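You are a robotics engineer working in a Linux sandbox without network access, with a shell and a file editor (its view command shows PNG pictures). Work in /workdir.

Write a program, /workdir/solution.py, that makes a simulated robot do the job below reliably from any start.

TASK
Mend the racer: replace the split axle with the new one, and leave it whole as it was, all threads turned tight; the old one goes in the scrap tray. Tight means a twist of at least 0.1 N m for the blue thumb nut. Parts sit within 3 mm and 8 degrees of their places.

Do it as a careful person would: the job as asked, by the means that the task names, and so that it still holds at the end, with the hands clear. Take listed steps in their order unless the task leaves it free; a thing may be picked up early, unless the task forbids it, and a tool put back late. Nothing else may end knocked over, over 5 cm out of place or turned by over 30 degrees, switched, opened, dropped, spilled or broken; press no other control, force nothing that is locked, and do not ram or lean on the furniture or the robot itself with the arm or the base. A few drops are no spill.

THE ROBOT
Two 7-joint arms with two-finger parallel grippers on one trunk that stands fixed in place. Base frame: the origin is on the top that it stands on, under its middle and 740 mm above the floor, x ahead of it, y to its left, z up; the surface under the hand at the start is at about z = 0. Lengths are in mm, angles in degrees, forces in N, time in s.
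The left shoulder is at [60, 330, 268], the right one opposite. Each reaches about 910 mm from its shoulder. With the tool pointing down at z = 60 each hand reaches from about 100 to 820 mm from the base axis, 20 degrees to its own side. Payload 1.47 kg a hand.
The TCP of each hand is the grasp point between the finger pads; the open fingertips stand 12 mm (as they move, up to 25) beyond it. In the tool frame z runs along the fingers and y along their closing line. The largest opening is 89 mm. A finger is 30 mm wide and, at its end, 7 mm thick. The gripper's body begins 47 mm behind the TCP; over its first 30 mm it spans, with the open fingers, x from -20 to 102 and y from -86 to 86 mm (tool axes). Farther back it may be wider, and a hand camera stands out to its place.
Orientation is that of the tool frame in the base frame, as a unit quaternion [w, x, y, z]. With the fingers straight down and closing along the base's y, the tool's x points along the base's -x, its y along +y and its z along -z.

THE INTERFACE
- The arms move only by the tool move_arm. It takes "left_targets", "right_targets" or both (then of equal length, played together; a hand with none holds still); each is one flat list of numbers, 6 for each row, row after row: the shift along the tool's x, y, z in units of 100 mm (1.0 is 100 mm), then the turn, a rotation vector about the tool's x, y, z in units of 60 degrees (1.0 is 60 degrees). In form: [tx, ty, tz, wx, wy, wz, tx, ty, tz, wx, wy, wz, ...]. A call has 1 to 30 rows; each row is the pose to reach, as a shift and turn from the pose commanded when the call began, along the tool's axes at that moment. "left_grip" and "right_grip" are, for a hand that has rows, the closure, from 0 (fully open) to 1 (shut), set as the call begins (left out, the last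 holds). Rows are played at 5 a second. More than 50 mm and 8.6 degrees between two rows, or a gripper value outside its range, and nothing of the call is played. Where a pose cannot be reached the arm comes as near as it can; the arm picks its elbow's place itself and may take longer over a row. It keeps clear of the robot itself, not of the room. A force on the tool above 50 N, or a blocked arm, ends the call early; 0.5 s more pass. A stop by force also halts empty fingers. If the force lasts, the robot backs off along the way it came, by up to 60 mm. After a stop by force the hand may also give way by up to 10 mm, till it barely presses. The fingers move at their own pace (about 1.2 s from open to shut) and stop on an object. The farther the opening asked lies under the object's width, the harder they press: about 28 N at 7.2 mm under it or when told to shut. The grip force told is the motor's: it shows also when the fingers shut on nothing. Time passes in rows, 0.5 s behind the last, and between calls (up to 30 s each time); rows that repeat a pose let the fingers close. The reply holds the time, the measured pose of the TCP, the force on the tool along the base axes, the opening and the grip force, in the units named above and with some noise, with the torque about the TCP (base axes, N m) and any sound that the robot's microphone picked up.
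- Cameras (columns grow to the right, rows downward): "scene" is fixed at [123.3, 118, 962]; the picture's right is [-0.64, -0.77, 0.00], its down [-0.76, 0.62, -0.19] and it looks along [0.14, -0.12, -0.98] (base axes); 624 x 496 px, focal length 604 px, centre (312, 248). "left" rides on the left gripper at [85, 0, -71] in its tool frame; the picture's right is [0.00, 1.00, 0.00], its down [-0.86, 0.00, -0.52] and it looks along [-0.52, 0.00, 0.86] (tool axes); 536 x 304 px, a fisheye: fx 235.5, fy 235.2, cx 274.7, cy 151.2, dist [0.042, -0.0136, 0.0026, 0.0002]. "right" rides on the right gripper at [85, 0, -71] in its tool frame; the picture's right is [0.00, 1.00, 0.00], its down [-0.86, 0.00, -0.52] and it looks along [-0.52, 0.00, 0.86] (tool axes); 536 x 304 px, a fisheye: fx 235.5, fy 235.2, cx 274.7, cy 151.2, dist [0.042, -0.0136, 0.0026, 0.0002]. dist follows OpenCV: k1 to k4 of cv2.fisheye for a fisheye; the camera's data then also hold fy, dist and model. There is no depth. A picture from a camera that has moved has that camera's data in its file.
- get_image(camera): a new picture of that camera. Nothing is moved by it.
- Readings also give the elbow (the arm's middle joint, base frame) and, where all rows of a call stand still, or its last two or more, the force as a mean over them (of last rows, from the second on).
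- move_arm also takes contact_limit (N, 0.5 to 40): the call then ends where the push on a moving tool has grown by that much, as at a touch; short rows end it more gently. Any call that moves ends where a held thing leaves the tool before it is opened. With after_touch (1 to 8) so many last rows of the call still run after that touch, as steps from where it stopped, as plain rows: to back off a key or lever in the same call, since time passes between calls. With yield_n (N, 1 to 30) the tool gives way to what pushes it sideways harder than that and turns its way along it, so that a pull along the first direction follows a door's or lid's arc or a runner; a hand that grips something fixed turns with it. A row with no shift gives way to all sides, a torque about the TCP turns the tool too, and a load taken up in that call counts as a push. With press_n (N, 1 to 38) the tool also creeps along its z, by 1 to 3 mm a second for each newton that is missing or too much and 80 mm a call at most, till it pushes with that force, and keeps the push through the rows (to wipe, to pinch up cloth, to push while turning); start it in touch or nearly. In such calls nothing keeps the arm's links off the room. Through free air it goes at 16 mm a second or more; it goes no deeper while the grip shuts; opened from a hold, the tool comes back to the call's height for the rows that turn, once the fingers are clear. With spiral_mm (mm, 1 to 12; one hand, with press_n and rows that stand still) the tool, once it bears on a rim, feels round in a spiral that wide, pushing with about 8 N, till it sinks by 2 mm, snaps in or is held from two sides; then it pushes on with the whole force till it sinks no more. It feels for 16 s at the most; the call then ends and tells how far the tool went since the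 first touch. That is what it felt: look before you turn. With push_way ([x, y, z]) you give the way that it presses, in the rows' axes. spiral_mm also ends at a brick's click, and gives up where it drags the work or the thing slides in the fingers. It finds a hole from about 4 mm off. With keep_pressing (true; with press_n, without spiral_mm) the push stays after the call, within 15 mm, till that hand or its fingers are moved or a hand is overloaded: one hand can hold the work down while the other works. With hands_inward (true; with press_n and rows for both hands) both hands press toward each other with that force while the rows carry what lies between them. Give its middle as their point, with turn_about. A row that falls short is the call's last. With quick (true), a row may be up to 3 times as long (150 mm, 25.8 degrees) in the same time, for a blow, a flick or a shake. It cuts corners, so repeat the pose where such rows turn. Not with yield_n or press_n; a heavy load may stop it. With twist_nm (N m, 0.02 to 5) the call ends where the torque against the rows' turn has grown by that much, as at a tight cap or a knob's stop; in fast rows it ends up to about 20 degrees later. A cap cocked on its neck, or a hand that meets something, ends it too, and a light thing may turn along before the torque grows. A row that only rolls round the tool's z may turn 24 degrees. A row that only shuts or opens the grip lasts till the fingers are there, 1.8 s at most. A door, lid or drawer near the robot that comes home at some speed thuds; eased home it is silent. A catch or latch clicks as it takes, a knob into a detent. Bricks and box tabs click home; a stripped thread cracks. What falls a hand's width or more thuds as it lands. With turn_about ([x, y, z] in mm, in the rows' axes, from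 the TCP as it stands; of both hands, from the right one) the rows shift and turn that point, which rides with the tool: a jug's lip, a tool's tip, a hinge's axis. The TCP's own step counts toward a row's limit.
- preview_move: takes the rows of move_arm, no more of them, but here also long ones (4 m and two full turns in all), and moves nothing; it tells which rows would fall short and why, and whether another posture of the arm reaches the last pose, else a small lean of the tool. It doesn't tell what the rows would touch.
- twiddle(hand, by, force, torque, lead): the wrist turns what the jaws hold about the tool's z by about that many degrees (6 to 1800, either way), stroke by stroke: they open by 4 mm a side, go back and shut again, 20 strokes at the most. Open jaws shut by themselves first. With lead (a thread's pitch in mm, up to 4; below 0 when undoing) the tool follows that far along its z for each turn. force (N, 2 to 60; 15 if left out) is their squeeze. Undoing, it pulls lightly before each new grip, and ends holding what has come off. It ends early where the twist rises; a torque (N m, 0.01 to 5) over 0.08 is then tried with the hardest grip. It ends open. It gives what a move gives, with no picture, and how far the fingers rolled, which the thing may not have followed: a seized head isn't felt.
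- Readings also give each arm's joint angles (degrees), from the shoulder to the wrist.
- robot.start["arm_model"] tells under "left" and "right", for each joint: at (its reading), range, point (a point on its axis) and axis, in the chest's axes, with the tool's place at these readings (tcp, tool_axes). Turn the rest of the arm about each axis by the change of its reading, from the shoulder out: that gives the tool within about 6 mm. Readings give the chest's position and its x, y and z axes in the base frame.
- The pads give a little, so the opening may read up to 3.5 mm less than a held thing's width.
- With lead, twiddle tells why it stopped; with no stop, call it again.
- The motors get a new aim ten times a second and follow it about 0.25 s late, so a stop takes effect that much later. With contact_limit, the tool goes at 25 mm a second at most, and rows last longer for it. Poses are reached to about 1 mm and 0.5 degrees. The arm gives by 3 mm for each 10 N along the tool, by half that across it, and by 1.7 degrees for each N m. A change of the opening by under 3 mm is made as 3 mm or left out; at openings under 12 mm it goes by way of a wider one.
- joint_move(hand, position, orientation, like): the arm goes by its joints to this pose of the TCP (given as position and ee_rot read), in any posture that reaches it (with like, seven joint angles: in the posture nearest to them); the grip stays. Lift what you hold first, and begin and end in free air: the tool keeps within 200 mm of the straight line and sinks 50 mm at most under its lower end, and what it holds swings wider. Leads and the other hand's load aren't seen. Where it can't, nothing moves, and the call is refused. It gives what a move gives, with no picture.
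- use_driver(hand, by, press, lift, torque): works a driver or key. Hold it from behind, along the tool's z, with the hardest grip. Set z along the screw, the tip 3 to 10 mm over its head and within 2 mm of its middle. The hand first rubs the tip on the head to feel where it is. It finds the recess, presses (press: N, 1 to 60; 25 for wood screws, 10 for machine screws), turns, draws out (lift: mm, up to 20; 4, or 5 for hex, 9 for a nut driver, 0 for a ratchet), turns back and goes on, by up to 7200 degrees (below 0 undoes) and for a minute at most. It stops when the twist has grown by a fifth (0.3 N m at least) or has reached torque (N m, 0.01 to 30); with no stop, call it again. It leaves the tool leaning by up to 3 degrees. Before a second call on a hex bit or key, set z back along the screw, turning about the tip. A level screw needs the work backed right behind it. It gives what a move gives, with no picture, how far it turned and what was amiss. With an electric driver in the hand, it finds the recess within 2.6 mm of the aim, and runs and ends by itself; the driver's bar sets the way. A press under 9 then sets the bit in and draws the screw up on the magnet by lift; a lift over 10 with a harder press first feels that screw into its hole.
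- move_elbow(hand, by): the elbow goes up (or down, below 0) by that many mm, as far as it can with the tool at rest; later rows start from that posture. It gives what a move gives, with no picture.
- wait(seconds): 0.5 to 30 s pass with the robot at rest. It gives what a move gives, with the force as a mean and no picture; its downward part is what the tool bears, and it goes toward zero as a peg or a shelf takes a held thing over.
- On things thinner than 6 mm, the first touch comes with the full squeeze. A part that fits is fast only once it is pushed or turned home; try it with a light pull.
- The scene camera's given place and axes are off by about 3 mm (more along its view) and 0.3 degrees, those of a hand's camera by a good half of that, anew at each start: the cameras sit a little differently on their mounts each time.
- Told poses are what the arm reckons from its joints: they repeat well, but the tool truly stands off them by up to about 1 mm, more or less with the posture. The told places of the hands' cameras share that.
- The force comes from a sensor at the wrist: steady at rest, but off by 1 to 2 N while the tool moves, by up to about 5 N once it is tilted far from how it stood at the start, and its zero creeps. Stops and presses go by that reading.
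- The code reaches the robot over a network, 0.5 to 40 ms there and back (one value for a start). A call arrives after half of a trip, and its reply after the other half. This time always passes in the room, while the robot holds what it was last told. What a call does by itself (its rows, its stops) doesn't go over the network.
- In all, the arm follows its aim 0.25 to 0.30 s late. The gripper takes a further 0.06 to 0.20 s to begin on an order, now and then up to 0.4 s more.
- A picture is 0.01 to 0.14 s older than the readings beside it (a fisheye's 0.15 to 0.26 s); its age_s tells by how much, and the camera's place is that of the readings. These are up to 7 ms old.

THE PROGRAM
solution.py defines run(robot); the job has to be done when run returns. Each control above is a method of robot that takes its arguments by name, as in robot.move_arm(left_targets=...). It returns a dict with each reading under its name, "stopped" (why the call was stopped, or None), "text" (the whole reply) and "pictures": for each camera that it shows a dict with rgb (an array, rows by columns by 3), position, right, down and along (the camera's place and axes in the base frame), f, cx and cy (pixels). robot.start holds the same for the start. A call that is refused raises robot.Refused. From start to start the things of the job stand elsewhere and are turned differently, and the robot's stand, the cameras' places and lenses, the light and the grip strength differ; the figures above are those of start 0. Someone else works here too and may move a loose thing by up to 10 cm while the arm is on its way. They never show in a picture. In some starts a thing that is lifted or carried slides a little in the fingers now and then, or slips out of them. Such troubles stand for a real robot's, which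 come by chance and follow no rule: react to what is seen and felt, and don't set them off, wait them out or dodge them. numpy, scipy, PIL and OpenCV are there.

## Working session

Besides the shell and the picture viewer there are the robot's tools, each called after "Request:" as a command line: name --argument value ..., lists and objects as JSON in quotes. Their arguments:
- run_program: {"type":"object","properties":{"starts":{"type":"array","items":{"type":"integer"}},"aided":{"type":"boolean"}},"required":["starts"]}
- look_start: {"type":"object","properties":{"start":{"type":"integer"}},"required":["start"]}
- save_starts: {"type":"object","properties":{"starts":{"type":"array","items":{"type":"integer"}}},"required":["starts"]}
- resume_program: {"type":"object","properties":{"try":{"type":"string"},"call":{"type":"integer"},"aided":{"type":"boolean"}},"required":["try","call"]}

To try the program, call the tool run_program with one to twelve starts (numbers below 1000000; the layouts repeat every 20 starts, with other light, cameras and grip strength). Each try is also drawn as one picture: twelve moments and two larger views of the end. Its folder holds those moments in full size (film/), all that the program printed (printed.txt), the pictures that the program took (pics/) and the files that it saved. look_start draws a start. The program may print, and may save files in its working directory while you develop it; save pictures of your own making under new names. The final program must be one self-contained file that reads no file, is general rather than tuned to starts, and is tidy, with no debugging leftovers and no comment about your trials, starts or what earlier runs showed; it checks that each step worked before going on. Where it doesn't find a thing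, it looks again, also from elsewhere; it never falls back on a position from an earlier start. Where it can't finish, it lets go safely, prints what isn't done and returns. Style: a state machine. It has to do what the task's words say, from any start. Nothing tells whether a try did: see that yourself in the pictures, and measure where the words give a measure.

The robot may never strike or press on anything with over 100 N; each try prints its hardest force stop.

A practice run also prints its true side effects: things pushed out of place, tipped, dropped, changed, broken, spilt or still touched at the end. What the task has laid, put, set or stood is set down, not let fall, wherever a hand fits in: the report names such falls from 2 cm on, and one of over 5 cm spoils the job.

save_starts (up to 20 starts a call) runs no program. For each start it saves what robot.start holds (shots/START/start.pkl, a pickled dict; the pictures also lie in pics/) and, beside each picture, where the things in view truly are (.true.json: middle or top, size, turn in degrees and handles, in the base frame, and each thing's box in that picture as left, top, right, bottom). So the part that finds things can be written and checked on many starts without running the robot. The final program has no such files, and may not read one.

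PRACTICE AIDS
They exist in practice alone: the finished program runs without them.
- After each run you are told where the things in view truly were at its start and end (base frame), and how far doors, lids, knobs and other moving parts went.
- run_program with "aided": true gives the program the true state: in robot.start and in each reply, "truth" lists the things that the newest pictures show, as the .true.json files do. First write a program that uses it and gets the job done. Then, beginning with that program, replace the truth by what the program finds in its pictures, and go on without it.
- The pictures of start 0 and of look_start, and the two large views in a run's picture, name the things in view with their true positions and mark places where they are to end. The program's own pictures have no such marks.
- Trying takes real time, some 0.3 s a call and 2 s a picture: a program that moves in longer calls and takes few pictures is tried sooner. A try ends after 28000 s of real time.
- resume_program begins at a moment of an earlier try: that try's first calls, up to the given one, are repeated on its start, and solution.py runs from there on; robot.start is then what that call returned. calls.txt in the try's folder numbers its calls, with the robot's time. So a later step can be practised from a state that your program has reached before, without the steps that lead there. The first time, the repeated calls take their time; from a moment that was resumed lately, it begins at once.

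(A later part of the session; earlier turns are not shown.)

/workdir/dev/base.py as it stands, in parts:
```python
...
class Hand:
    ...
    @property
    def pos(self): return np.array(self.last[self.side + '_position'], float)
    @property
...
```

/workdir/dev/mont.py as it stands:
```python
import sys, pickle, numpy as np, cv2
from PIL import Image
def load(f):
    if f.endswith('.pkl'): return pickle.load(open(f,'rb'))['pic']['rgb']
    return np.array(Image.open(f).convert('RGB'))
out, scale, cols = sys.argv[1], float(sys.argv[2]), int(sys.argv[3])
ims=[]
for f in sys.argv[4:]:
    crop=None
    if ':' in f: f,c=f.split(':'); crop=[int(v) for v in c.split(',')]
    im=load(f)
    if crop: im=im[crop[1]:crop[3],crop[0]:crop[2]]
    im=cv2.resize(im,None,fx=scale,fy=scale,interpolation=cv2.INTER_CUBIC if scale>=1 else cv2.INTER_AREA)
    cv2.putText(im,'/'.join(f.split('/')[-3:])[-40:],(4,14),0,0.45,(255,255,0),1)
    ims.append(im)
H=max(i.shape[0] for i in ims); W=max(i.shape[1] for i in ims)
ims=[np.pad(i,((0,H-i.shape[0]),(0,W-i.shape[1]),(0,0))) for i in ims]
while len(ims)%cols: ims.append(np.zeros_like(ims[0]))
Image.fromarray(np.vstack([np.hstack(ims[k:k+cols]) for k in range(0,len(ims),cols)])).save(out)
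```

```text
    print('carry', r['time_s'], h.opening, b and (np.round(b['centre'] - h.pos, 1), b['centre'], b['yaw'], b['tilt']), h.last['stopped'], [x for x in h.last['text'].split('\n') if 'sound' in x or 'heard' in x])
                   ~^^^^^^^^^^
KeyError: 'time_s'

start 9: the program crashed; ended at 41 s after 40 calls; force stops 0; side effects: none; picture: runs/009_start9/film.png
truly, at the start (base frame, mm): narrow axle middle [280.0, -72.0, 29.0], turned -90.0 degrees; new axle middle [275.0, -413.0, 26.0], turned 126.0 degrees; green racer body middle [280.0, -116.0, 54.0], turned -90.0 degrees; white racer wing middle [280.0, -196.0, 62.0], turned -90.0 degrees; blue thumb nut middle [280.0, -96.0, 63.0], turned -90.0 degrees; blue thumb nut middle [280.0, -174.0, 68.0], turned -90.0 degrees; split axle middle [280.0, -192.0, 29.0], turned -90.0 degrees; scrap tray top [345.0, 105.0, 12.0], turned -90.0 degrees; racer leaflet middle [600.0, -137.0, 133.0], turned -95.0 degrees; scrap tray middle [345.0, 105.0, 23.0], turned -90.0 degrees; red t-shirt middle [433.0, 351.0, 32.0], its own corners (two of the hem, then the upper outer ends) [[354.0, 347.0, 1.0], [426.0, 356.0, 1.0], [482.0, 253.0, 1.0], [378.0, 428.0, 1.0]], the middle of its top edge [516.0, 330.0, 5.0], 20% lying open
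truly, at the end (base frame, mm): narrow axle middle [280.0, -72.0, 29.0], turned -90.0 degrees; new axle middle [275.0, -413.0, 26.0], turned 126.0 degrees; green racer body middle [280.0, -116.0, 54.0], turned -90.0 degrees; white racer wing middle [280.0, -196.0, 62.0], turned -90.0 degrees; blue thumb nut middle [280.0, -96.0, 63.0], turned -90.0 degrees; blue thumb nut middle [280.0, -174.0, 68.0], turned -90.0 degrees; split axle middle [280.0, -192.0, 29.0], turned -90.0 degrees; scrap tray top [345.0, 105.0, 12.0], turned -90.0 degrees; racer chassis middle [280.0, -130.0, 44.0], turned -90.0 degrees; racer repair kit board middle [325.0, -130.0, 14.0], turned -90.0 degrees; red t-shirt middle [433.0, 351.0, 32.0], its own corners (two of the hem, then the upper outer ends) [[354.0, 347.0, 1.0], [426.0, 356.0, 1.0], [482.0, 253.0, 1.0], [378.0, 428.0, 1.0]], the middle of its top edge [516.0, 330.0, 5.0], 20% lying open; scrap tray middle [345.0, 105.0, 23.0], turned -90.0 degrees
c3 t 12.2 pos [280.0, -135.5, 114.7] cmd [ 280. -115.  115.] F [0.1, 0.3, 0.1] M [-0.06, 0.01, -0.01] open 88.9 0.1 J [-33.5, -75.7, 70.0, 154.7, 66.0, 85.4, 175.3] stop None
zone ([275.0, -413.0, 26.0], 126.0)
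hover ([275.0, -413.0, 26.0], 126.0)
down       t20.3 pos [9.8, -88.7, 122.1] yaw -176.0 F [-0.1, 0.0, 0.0] M [0.0, -0.02, 0.01] open 88.9 0.0 J7 52.4 
grip       t22.0 pos [9.8, -88.7, 122.0] yaw -176.0 F [0.1, 0.0, 0.1] M [-0.01, 0.01, 0.01] open 50.0 0.1 J7 52.4 
grip ([275.0, -413.0, 26.0], 126.0)
hover ([275.0, -413.0, 26.0], 126.0)
down       t27.4 pos [10.0, -89.1, 121.4] yaw -176.0 F [-0.2, 0.1, 0.3] M [-0.01, -0.03, -0.02] open 88.9 0.0 J7 52.4 
grip       t29.2 pos [10.0, -89.2, 121.4] yaw -176.0 F [0.1, 0.0, 0.3] M [0.01, 0.01, -0.02] open 50.0 0.1 J7 52.4 
grip ([275.0, -413.0, 26.0], 126.0)
hover ([275.0, -413.0, 26.0], 126.0)
down       t34.6 pos [10.1, -88.8, 121.6] yaw -176.0 F [0.0, -0.2, 0.1] M [0.02, -0.01, -0.01] open 88.9 0.1 J7 52.4 
grip       t36.4 pos [10.2, -88.8, 121.5] yaw -176.0 F [0.0, 0.1, 0.2] M [-0.02, -0.01, -0.01] open 50.0 0.0 J7 52.4 
grip ([275.0, -413.0, 26.0], 126.0)
lift       t38.3 pos [10.1, -88.6, 261.5] yaw -176.0 F [0.4, 0.0, 0.0] M [0.01, 0.07, 0.0] open 88.9 0.1 J7 54.3 
Traceback (most recent call last):
  File "solution.py", line 135, in run
    print('carry', r['time_s'], h.opening, b and (np.round(b['centre'] - h.pos, 1), b['centre'], b['yaw'], b['tilt']), h.last['stopped'], [x for x in h.last['text'].split('\n') if 'sound' in x or 'heard' in x])
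                   ~^^^^^^^^^^
KeyError: 'time_s'

start 13: the program crashed; ended at 37 s after 24 calls; force stops 0; side effects: rc rear is still touched; picture: runs/009_start13/film.png
truly, at the start (base frame, mm): narrow axle middle [230.0, -22.0, 29.0], turned -90.0 degrees; new axle middle [242.0, -323.0, 26.0], turned 177.0 degrees; green racer body middle [230.0, -66.0, 54.0], turned -90.0 degrees; white racer wing middle [230.0, -146.0, 62.0], turned -90.0 degrees; blue thumb nut middle [230.0, -46.0, 63.0], turned -90.0 degrees; blue thumb nut middle [230.0, -124.0, 68.0], turned -90.0 degrees; split axle middle [230.0, -142.0, 29.0], turned -90.0 degrees; scrap tray top [295.0, 155.0, 12.0], turned -90.0 degrees; racer leaflet middle [547.0, -36.0, 133.0], turned -90.0 degrees; scrap tray middle [295.0, 155.0, 23.0], turned -90.0 degrees; racer chassis middle [230.0, -80.0, 44.0], turned -90.0 degrees; racer repair kit board middle [275.0, -80.0, 14.0], turned -90.0 degrees; red t-shirt middle [383.0, 401.0, 32.0], its own corners (two of the hem, then the upper outer ends) [[304.0, 397.0, 1.0], [376.0, 406.0, 1.0], [432.0, 303.0, 1.0], [328.0, 478.0, 1.0]], the middle of its top edge [466.0, 380.0, 5.0], 20% lying open
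truly, at the end (base frame, mm): narrow axle middle [233.0, 42.0, 29.0], turned -90.0 degrees; new axle middle [339.0, -20.0, 58.0], turned -90.0 degrees; green racer body middle [233.0, -3.0, 54.0], turned -90.0 degrees; white racer wing middle [233.0, -83.0, 62.0], turned -90.0 degrees; blue thumb nut middle [233.0, 18.0, 63.0], turned -90.0 degrees; blue thumb nut middle [233.0, -60.0, 68.0], turned -90.0 degrees; split axle middle [233.0, -78.0, 29.0], turned -89.0 degrees; scrap tray top [298.0, 218.0, 12.0], turned -90.0 degrees; racer repair kit board middle [278.0, -17.0, 14.0], turned -90.0 degrees; racer chassis middle [233.0, -16.0, 44.0], turned -90.0 degrees; racer leaflet middle [547.0, -36.0, 133.0], turned -90.0 degrees; scrap tray middle [298.0, 218.0, 23.0], turned -90.0 degrees; red t-shirt middle [383.0, 402.0, 32.0], its own corners (two of the hem, then the upper outer ends) [[304.0, 397.0, 1.0], [376.0, 406.0, 1.0], [432.0, 303.0, 1.0], [328.0, 478.0, 1.0]], the middle of its top edge [466.0, 380.0, 5.0], 20% lying open
c3 t 17.7 pos [230.3, -64.9, 115.1] cmd [230. -65. 115.] F [-0.1, 0.0, 0.0] M [0.0, -0.01, 0.0] open 88.7 0.0 J [34.4, -21.4, 24.0, 156.9, 12.5, 43.6, 127.8] stop None
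zone ([242.0, -323.0, 26.0], 177.0)
hover ([242.0, -323.0, 26.0], 177.0)
down       t30.9 pos [241.3, -322.5, 36.0] yaw 177.1 F [0.0, 0.3, -0.4] M [-0.02, 0.01, 0.01] open 88.7 0.1 J7 46.9 
grip       t32.7 pos [242.2, -322.8, 37.4] yaw 177.1 F [-0.2, -0.9, 4.3] M [0.02, -0.01, 0.01] open 70.0 28.2 J7 46.7 
grip ([242.0, -323.0, 26.0], 177.0)
lift       t33.8 pos [241.1, -322.9, 96.2] yaw 177.1 F [0.0, -0.1, -0.1] M [0.0, -0.01, -0.01] open 69.7 27.8 J7 44.0 
Traceback (most recent call last):
  File "solution.py", line 135, in run
    print('carry', r['time_s'], h.opening, b and (np.round(b['centre'] - h.pos, 1), b['centre'], b['yaw'], b['tilt']), h.last['stopped'], [x for x in h.last['text'].split('\n') if 'sound' in x or 'heard' in x])
                   ~^^^^^^^^^^
KeyError: 'time_s'

start 15: the program crashed; ended at 33 s after 24 calls; force stops 0; side effects: rc rear is still touched; picture: runs/009_start15/film.png
truly, at the start (base frame, mm): narrow axle middle [280.0, 28.0, 29.0], turned -90.0 degrees; new axle middle [316.0, -292.0, 26.0], turned 92.0 degrees; green racer body middle [280.0, -16.0, 54.0], turned -90.0 degrees; white racer wing middle [280.0, -96.0, 62.0], turned -90.0 degrees; blue thumb nut middle [280.0, 4.0, 63.0], turned -90.0 degrees; blue thumb nut middle [280.0, -74.0, 68.0], turned -90.0 degrees; split axle middle [280.0, -92.0, 29.0], turned -90.0 degrees; scrap tray top [345.0, 205.0, 12.0], turned -90.0 degrees; scrap tray middle [345.0, 205.0, 23.0], turned -90.0 degrees; racer leaflet middle [589.0, -18.0, 133.0], turned -87.0 degrees; racer chassis middle [280.0, -30.0, 44.0], turned -90.0 degrees; racer repair kit board middle [325.0, -30.0, 14.0], turned -90.0 degrees; red t-shirt middle [433.0, 451.0, 32.0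], its own corners (two of the hem, then the upper outer ends) [[354.0, 447.0, 1.0], [426.0, 456.0, 1.0], [482.0, 353.0, 1.0], [378.0, 528.0, 1.0]], the middle of its top edge [516.0, 430.0, 5.0], 20% lying open
truly, at the end (base frame, mm): narrow axle middle [285.0, 69.0, 29.0], turned -90.0 degrees; new axle middle [390.0, 31.0, 58.0], turned 90.0 degrees; green racer body middle [285.0, 25.0, 54.0], turned -90.0 degrees; white racer wing middle [286.0, -55.0, 62.0], turned -90.0 degrees; blue thumb nut middle [285.0, 45.0, 63.0], turned -90.0 degrees; blue thumb nut middle [285.0, -33.0, 68.0], turned -90.0 degrees; split axle middle [285.0, -50.0, 29.0], turned -90.0 degrees; scrap tray top [350.0, 245.0, 12.0], turned -90.0 degrees; racer repair kit board middle [330.0, 11.0, 14.0], turned -90.0 degrees; racer chassis middle [285.0, 11.0, 44.0], turned -90.0 degrees; racer leaflet middle [589.0, -18.0, 133.0], turned -87.0 degrees; scrap tray middle [350.0, 245.0, 23.0], turned -90.0 degrees; red t-shirt middle [433.0, 451.0, 32.0], its own corners (two of the hem, then the upper outer ends) [[354.0, 447.0, 1.0], [426.0, 456.0, 1.0], [482.0, 353.0, 1.0], [378.0, 528.0, 1.0]], the middle of its top edge [516.0, 430.0, 5.0], 20% lying open
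c3 t 15.9 pos [279.6, -14.5, 115.1] cmd [280. -15. 115.] F [0.0, 0.2, 0.3] M [-0.03, -0.02, 0.0] open 88.7 0.1 J [61.8, -5.9, -6.7, 143.9, -0.7, 42.1, 135.7] stop None
zone ([316.0, -292.0, 26.0], 92.0)
hover ([316.0, -292.0, 26.0], 92.0)
down       t26.5 pos [315.8, -292.0, 36.4] yaw -88.1 F [0.0, 0.2, 0.3] M [-0.03, -0.03, 0.0] open 88.7 0.0 J7 -47.7 
grip       t28.3 pos [316.1, -291.9, 37.3] yaw -88.1 F [-0.5, -0.5, 3.8] M [-0.01, 0.05, 0.02] open 70.4 22.0 J7 -47.8 
grip ([316.0, -292.0, 26.0], 92.0)
lift       t29.4 pos [315.3, -291.7, 96.5] yaw -88.1 F [0.0, 0.3, -0.2] M [-0.04, -0.03, -0.01] open 70.4 20.9 J7 -49.6 
Traceback (most recent call last):
  File "solution.py", line 135, in run
    print('carry', r['time_s'], h.opening, b and (np.round(b['centre'] - h.pos, 1), b['centre'], b['yaw'], b['tilt']), h.last['stopped'], [x for x in h.last['text'].split('\n') if 'sound' in x or 'heard' in x])
                   ~^^^^^^^^^^
KeyError: 'time_s'

start 16: the program crashed; ended at 45 s after 40 calls; force stops 0; side effects: racer leaflet is still touched; picture: runs/009_start16/film.png
truly, at the start (base frame, mm): narrow axle middle [230.0, -72.0, 29.0], turned -90.0 degrees; new axle middle [236.0, -411.0, 26.0], turned -146.0 degrees; green racer body middle [230.0, -116.0, 54.0], turned -90.0 degrees; white racer wing middle [230.0, -196.0, 62.0], turned -90.0 degrees; blue thumb nut middle [230.0, -96.0, 63.0], turned -90.0 degrees; blue thumb nut middle [230.0, -174.0, 68.0], turned -90.0 degrees; split axle middle [230.0, -192.0, 29.0], turned -90.0 degrees; scrap tray top [295.0, 105.0, 12.0], turned -90.0 degrees; racer leaflet middle [545.0, -43.0, 133.0], turned -91.0 degrees; scrap tray middle [295.0, 105.0, 23.0], turned -90.0 degrees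; racer repair kit board middle [275.0, -130.0, 14.0], turned -90.0 degrees; racer chassis middle [230.0, -130.0, 44.0], turned -90.0 degrees
truly, at the end (base frame, mm): narrow axle middle [230.0, -72.0, 29.0], turned -90.0 degrees; new axle middle [236.0, -411.0, 26.0], turned -146.0 degrees; green racer body middle [230.0, -116.0, 54.0], turned -90.0 degrees; white racer wing middle [230.0, -196.0, 62.0], turned -90.0 degrees; blue thumb nut middle [230.0, -96.0, 63.0], turned -90.0 degrees; blue thumb nut middle [230.0, -174.0, 68.0], turned -90.0 degrees; split axle middle [230.0, -192.0, 29.0], turned -90.0 degrees; scrap tray top [295.0, 105.0, 12.0], turned -90.0 degrees; racer leaflet middle [615.0, -23.0, 139.0], turned -90.0 degrees; racer repair kit board middle [275.0, -130.0, 14.0], turned -90.0 degrees; red t-shirt middle [383.0, 351.0, 32.0], its own corners (two of the hem, then the upper outer ends) [[304.0, 347.0, 1.0], [376.0, 356.0, 1.0], [432.0, 253.0, 1.0], [328.0, 428.0, 1.0]], the middle of its top edge [466.0, 330.0, 5.0], 20% lying open; racer chassis middle [230.0, -130.0, 44.0], turned -90.0 degrees; scrap tray middle [295.0, 105.0, 23.0], turned -90.0 degrees
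c3 t 10.8 pos [230.2, -136.4, 114.9] cmd [ 230. -115.  115.] F [-0.2, 0.0, 0.0] M [0.02, -0.04, 0.0] open 88.8 0.1 J [-33.5, -109.6, 66.2, 158.8, 74.8, 116.9, 175.4] stop None
zone ([236.0, -411.0, 26.0], -146.0)
hover ([236.0, -411.0, 26.0], -146.0)
down       t21.9 pos [127.2, 36.4, 19.9] yaw 62.3 F [-0.2, 0.0, 1.1] M [-0.03, -0.01, 0.0] open 88.8 0.0 J7 143.8 ['stopped in row 8 (right hand): the force on the tool changed by as much as was asked; the commanded pose now l']
grip       t23.9 pos [131.9, 35.0, 29.3] yaw 62.0 F [6.4, -6.1, 19.7] M [-0.56, -0.59, 0.0] open 52.8 8.0 J7 144.2 
grip ([236.0, -411.0, 26.0], -146.0)
hover ([236.0, -411.0, 26.0], -146.0)
down       t29.6 pos [187.1, -210.8, 104.6] yaw 146.2 F [-0.2, 0.1, 0.0] M [0.0, -0.02, 0.0] open 88.8 0.0 J7 59.8 
grip       t31.5 pos [187.1, -210.8, 104.6] yaw 146.2 F [0.0, 0.1, -0.2] M [-0.01, 0.01, 0.0] open 49.5 0.0 J7 59.8 
grip ([236.0, -411.0, 26.0], -146.0)
hover ([236.0, -411.0, 26.0], -146.0)
down       t37.3 pos [187.4, -210.7, 103.7] yaw 146.1 F [-0.2, -0.1, -0.2] M [0.02, -0.03, 0.0] open 88.8 0.0 J7 59.6 
grip       t39.1 pos [187.4, -210.7, 105.0] yaw 146.1 F [-0.1, 0.0, 0.1] M [0.0, -0.01, 0.0] open 49.5 0.1 J7 59.6 
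grip ([236.0, -411.0, 26.0], -146.0)
lift       t41.0 pos [188.5, -211.5, 244.5] yaw 146.1 F [-0.2, 0.1, -0.2] M [-0.02, -0.03, -0.01] open 88.8 0.1 J7 57.9 
Traceback (most recent call last):
  File "solution.py", line 135, in run
    print('carry', r['time_s'], h.opening, b and (np.round(b['centre'] - h.pos, 1), b['centre'], b['yaw'], b['tilt']), h.last['stopped'], [x for x in h.last['text'].split('\n') if 'sound' in x or 'heard' in x])
                   ~^^^^^^^^^^
KeyError: 'time_s'

start 18: the program crashed; ended at 34 s after 24 calls; force stops 0; side effects: rc rear is still touched; picture: runs/009_start18/film.png
truly, at the start (base frame, mm): narrow axle middle [230.0, -22.0, 29.0], turned -90.0 degrees; new axle middle [301.0, -341.0, 26.0], turned 20.0 degrees; green racer body middle [230.0, -66.0, 54.0], turned -90.0 degrees; white racer wing middle [230.0, -146.0, 62.0], turned -90.0 degrees; blue thumb nut middle [230.0, -46.0, 63.0], turned -90.0 degrees; blue thumb nut middle [230.0, -124.0, 68.0], turned -90.0 degrees; split axle middle [230.0, -142.0, 29.0], turned -90.0 degrees; scrap tray top [295.0, 155.0, 12.0], turned -90.0 degrees; racer leaflet middle [547.0, -2.0, 133.0], turned -88.0 degrees; scrap tray middle [295.0, 155.0, 23.0], turned -90.0 degrees; red t-shirt middle [383.0, 401.0, 32.0], its own corners (two of the hem, then the upper outer ends) [[304.0, 397.0, 1.0], [376.0, 406.0, 1.0], [432.0, 303.0, 1.0], [328.0, 478.0, 1.0]], the middle of its top edge [466.0, 380.0, 5.0], 20% lying open; racer chassis middle [230.0, -80.0, 44.0], turned -90.0 degrees; racer repair kit board middle [275.0, -80.0, 14.0], turned -90.0 degrees
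truly, at the end (base frame, mm): narrow axle middle [230.0, -22.0, 29.0], turned -90.0 degrees; new axle middle [339.0, -19.0, 58.0], turned 90.0 degrees; green racer body middle [230.0, -66.0, 54.0], turned -90.0 degrees; white racer wing middle [230.0, -146.0, 62.0], turned -90.0 degrees; blue thumb nut middle [230.0, -46.0, 63.0], turned -90.0 degrees; blue thumb nut middle [230.0, -124.0, 68.0], turned -90.0 degrees; split axle middle [230.0, -142.0, 29.0], turned -90.0 degrees; scrap tray top [295.0, 155.0, 12.0], turned -90.0 degrees; racer repair kit board middle [275.0, -80.0, 14.0], turned -90.0 degrees; racer chassis middle [230.0, -80.0, 44.0], turned -90.0 degrees; scrap tray middle [295.0, 155.0, 23.0], turned -90.0 degrees; racer leaflet middle [547.0, -2.0, 133.0], turned -88.0 degrees; red t-shirt middle [383.0, 401.0, 32.0], its own corners (two of the hem, then the upper outer ends) [[304.0, 397.0, 1.0], [376.0, 406.0, 1.0], [432.0, 303.0, 1.0], [328.0, 478.0, 1.0]], the middle of its top edge [466.0, 380.0, 5.0], 20% lying open
c3 t 16.4 pos [230.1, -64.6, 114.5] cmd [230. -65. 115.] F [0.1, -0.1, -0.1] M [0.03, 0.01, 0.0] open 88.7 0.1 J [33.5, -21.4, 24.9, 156.9, 13.1, 43.5, 127.0] stop None
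zone ([301.0, -341.0, 26.0], 20.0)
hover ([301.0, -341.0, 26.0], 20.0)
down       t28.1 pos [301.0, -341.4, 36.6] yaw -159.9 F [0.1, 0.0, 0.2] M [-0.01, 0.01, 0.01] open 88.7 0.1 J7 -4.1 
grip       t29.9 pos [301.2, -341.3, 37.5] yaw -159.9 F [-2.2, 0.1, 5.0] M [-0.03, 0.04, 0.01] open 69.9 25.2 J7 -4.1 
grip ([302.0, -341.0, 26.0], 20.0)
lift       t30.8 pos [300.4, -341.5, 95.8] yaw -159.9 F [0.2, 0.4, -0.5] M [-0.06, 0.02, 0.0] open 69.9 24.9 J7 -3.4 
Traceback (most recent call last):
  File "solution.py", line 135, in run
    print('carry', r['time_s'], h.opening, b and (np.round(b['centre'] - h.pos, 1), b['centre'], b['yaw'], b['tilt']), h.last['stopped'], [x for x in h.last['text'].split('\n') if 'sound' in x or 'heard' in x])
                   ~^^^^^^^^^^
KeyError: 'time_s'
```

```bash
cd /workdir
python3 -c "
import pickle
for i in range(20):
    s=pickle.load(open(f'shots/{i}/start.pkl','rb'))
    print(i, s['right_joint angles'], s['right_ee_rot'], s['left_joint angles'], s['left_ee_rot'])
"; python3 dev/mont.py dev/m.png 0.9 4 runs/009_start{1,3,4,6,7,8,13,15,18}/c0.pkl runs/009_start{1,6,7}/grip0.pkl
```

```text
0 [83.5, -18.1, -51.9, 122.5, -15.1, 69.5, -141.7] [0.0, 0.0, 1.0, 0.0] [37.8, -21.6, -15.8, 124.1, -5.9, 76.8, -155.6] [0.0, -0.001, 1.0, 0.0]
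1 [73.6, -44.3, -38.9, 120.0, -26.3, 96.4, -139.6] [0.002, 0.001, 1.0, 0.0] [46.0, -8.5, -17.3, 119.4, -2.7, 68.8, -150.1] [0.0, 0.0, 1.0, 0.0]
2 [-63.7, -18.7, 39.0, 120.2, 12.1, 74.8, 150.6] [0.0, 0.0, 1.0, 0.0] [47.1, 7.4, 4.3, 94.9, -0.6, 77.7, -128.6] [0.0, 0.0, 1.0, 0.0]
3 [69.1, -53.4, -38.5, 130.6, -30.2, 95.1, -139.3] [0.0, -0.001, 1.0, -0.001] [24.5, 6.9, 14.8, 89.9, -1.8, 83.5, -140.6] [0.0, 0.0, 1.0, 0.0]
4 [62.7, -37.4, -25.4, 126.8, -15.2, 87.9, -137.5] [0.0, -0.001, 1.0, 0.0] [48.7, -16.1, -10.6, 119.4, -3.0, 76.4, -140.8] [0.0, 0.0, 1.0, 0.0]
5 [-63.6, -16.8, 44.2, 112.8, 11.8, 79.6, 157.2] [0.001, 0.0, 1.0, -0.001] [42.5, -16.8, 5.0, 111.3, 1.5, 85.5, -132.8] [0.0, -0.001, 1.0, 0.0]
6 [75.8, -39.2, -43.6, 124.8, -25.9, 86.2, -138.9] [0.0, -0.002, 1.0, 0.0] [60.8, -21.8, -21.9, 118.4, -8.1, 82.0, -138.5] [0.0, -0.001, 1.0, 0.0]
7 [74.4, -43.0, -41.1, 123.1, -26.7, 91.7, -139.1] [0.001, 0.0, 1.0, 0.0] [48.1, -15.3, -9.7, 114.9, -2.6, 80.1, -140.8] [0.0, -0.001, 1.0, 0.0]
8 [46.1, -16.4, -8.6, 112.2, -2.4, 84.1, -141.9] [-0.001, 0.0, 1.0, -0.001] [35.5, -16.7, -23.4, 127.3, -7.1, 68.3, -164.4] [0.0, 0.0, 1.0, 0.0]
9 [-63.6, -12.8, 46.3, 111.5, 9.4, 77.6, 159.9] [0.0, -0.001, 1.0, 0.0] [3.4, 30.5, 27.1, 70.6, -13.6, 82.0, -150.7] [0.0, -0.001, 1.0, 0.001]
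10 [75.9, -40.1, -45.4, 129.1, -27.6, 82.4, -138.0] [0.001, 0.0, 1.0, 0.0] [48.1, -15.0, -9.7, 119.9, -2.6, 74.9, -140.6] [0.0, 0.0, 1.0, 0.0]
11 [77.3, -37.6, -45.9, 126.7, -26.3, 82.4, -138.2] [0.0, 0.0, 1.0, 0.0] [48.6, -16.0, -10.5, 117.0, -2.9, 78.8, -140.8] [0.0, -0.001, 1.0, 0.0]
12 [78.2, -35.6, -45.4, 123.3, -24.7, 84.0, -138.6] [0.0, 0.0, 1.0, 0.0] [49.4, -17.4, -11.7, 118.6, -3.6, 78.4, -141.0] [0.0, 0.0, 1.0, 0.0]
13 [77.9, -36.0, -45.4, 123.7, -24.8, 83.8, -138.5] [0.001, 0.001, 1.0, 0.001] [46.7, -13.5, -8.0, 118.7, -1.8, 74.7, -140.3] [0.0, -0.003, 1.0, -0.001]
14 [72.9, -45.8, -39.8, 123.8, -27.3, 94.0, -139.3] [0.0, 0.0, 1.0, 0.0] [49.6, -17.3, -12.2, 123.6, -3.8, 73.4, -141.0] [0.0, 0.0, 1.0, 0.0]
15 [80.9, -32.4, -48.0, 123.2, -23.8, 80.5, -138.2] [0.001, 0.0, 1.0, 0.0] [37.5, -22.4, -15.7, 123.5, -6.1, 78.2, -156.0] [0.0, 0.002, 1.0, 0.001]
16 [-57.9, -34.1, 29.5, 120.9, 16.0, 89.6, 147.0] [0.001, -0.001, 1.0, 0.0] [26.4, 5.3, 11.3, 90.1, -1.0, 84.6, -142.1] [0.001, -0.002, 1.0, -0.001]
17 [77.5, -36.7, -46.9, 128.4, -26.4, 79.7, -138.1] [0.0, 0.0, 1.0, 0.001] [59.9, -20.4, -21.6, 123.6, -7.7, 75.7, -138.5] [0.0, 0.0, 1.0, 0.001]
18 [73.8, -42.5, -42.3, 126.6, -27.1, 87.8, -139.0] [0.0, 0.0, 1.0, 0.0] [39.9, -11.6, -13.2, 121.1, -2.8, 70.2, -152.1] [0.0, -0.001, 1.0, 0.0]
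19 [61.6, -34.6, -24.2, 123.5, -13.4, 88.6, -138.4] [0.001, -0.001, 1.0, 0.001] [60.5, -19.7, -20.9, 114.3, -6.9, 84.2, -138.7] [0.0, 0.0, 1.0, 0.0]
```

View /workdir/dev/m.png

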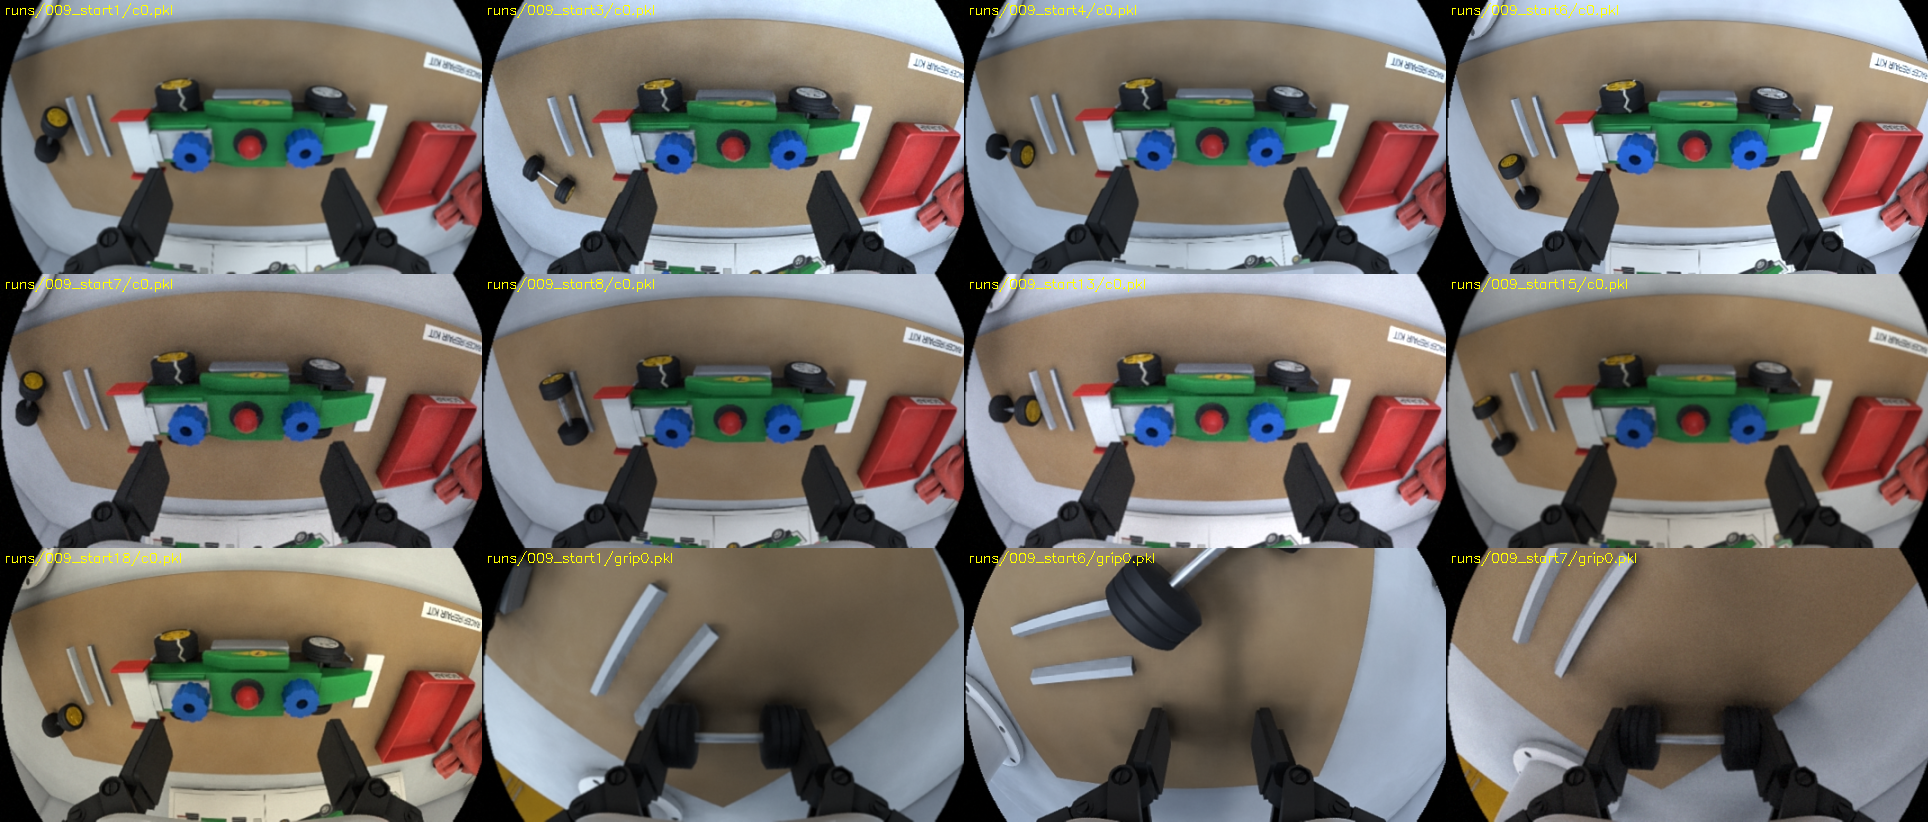

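```bash
cd /workdir; cat > dev/rect.py <<'EOF'
import pickle, numpy as np, cv2
from PIL import Image
def project(pic, P):
    R = np.array([pic['right'], pic['down'], pic['along']]); q = (P - pic['position']) @ R.T
    r = np.hypot(q[..., 0], q[..., 1]) + 1e-9; th = np.arctan2(r, q[..., 2]); k = pic['dist']
    d = th * (1 + k[0] * th**2 + k[1] * th**4 + k[2] * th**6 + k[3] * th**8)
    return np.stack([pic['cx'] + pic['f'] * d * q[..., 0] / r, pic['cy'] + pic['fy'] * d * q[..., 1] / r], -1)
def rect(f, o, a, b, ra, rb, s=5, gamma=0.7):
    pic = pickle.load(open(f, 'rb'))['pic']
    A, B = np.meshgrid(np.arange(ra[0], ra[1], 1 / s), np.arange(rb[0], rb[1], 1 / s))
    uv = project(pic, np.array(o) + A[..., None] * np.array(a) + B[..., None] * np.array(b)).astype(np.float32)
    im = cv2.remap(pic['rgb'], uv[..., 0], uv[..., 1], cv2.INTER_CUBIC)
    im = (255 * (im / 255.) ** gamma).astype(np.uint8)
    ov = im.copy()
    for v in range(-200, 200, 10):
        if ra[0] <= v < ra[1]: x = int((v - ra[0]) * s); cv2.line(ov, (x, 0), (x, im.shape[0]), (255, 255, 0), 1); cv2.putText(im, str(v), (x + 1, 10), 0, 0.35, (0, 0, 0), 1)
        if rb[0] <= v < rb[1]: y = int((v - rb[0]) * s); cv2.line(ov, (0, y), (im.shape[1], y), (255, 255, 0), 1); cv2.putText(im, str(v), (0, y - 1), 0, 0.35, (0, 0, 0), 1)
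    return cv2.addWeighted(im, 0.75, ov, 0.25, 0)
def save(ims, out):
    W = max(i.shape[1] for i in ims)
    Image.fromarray(np.vstack([np.pad(i, ((0, 3), (0, W - i.shape[1]), (0, 0))) for i in ims])).save(out)
EOF
cd dev; python3 -c "
from rect import *
Y=(0,1,0);X=(1,0,0);Z=(0,0,-1)
save([rect('../runs/005_start0/b1.pkl',(280,-30,56),Y,X,(-110,130),(-35,35)),
rect('../runs/002_start0/f.pkl',(280,-30,41),Y,X,(-110,130),(-35,35)),
rect('../runs/005_start0/w2.pkl',(280,-30,61),Y,X,(-110,130),(-35,35)),
rect('../runs/005_start0/c1.pkl',(280,-29,38),Y,X,(-110,130),(-40,40)),
rect('../runs/005_start0/w0.pkl',(253,-30,0),Y,Z,(-110,130),(-85,-25)),
],'m.png')"
```

```text
(no output)
```

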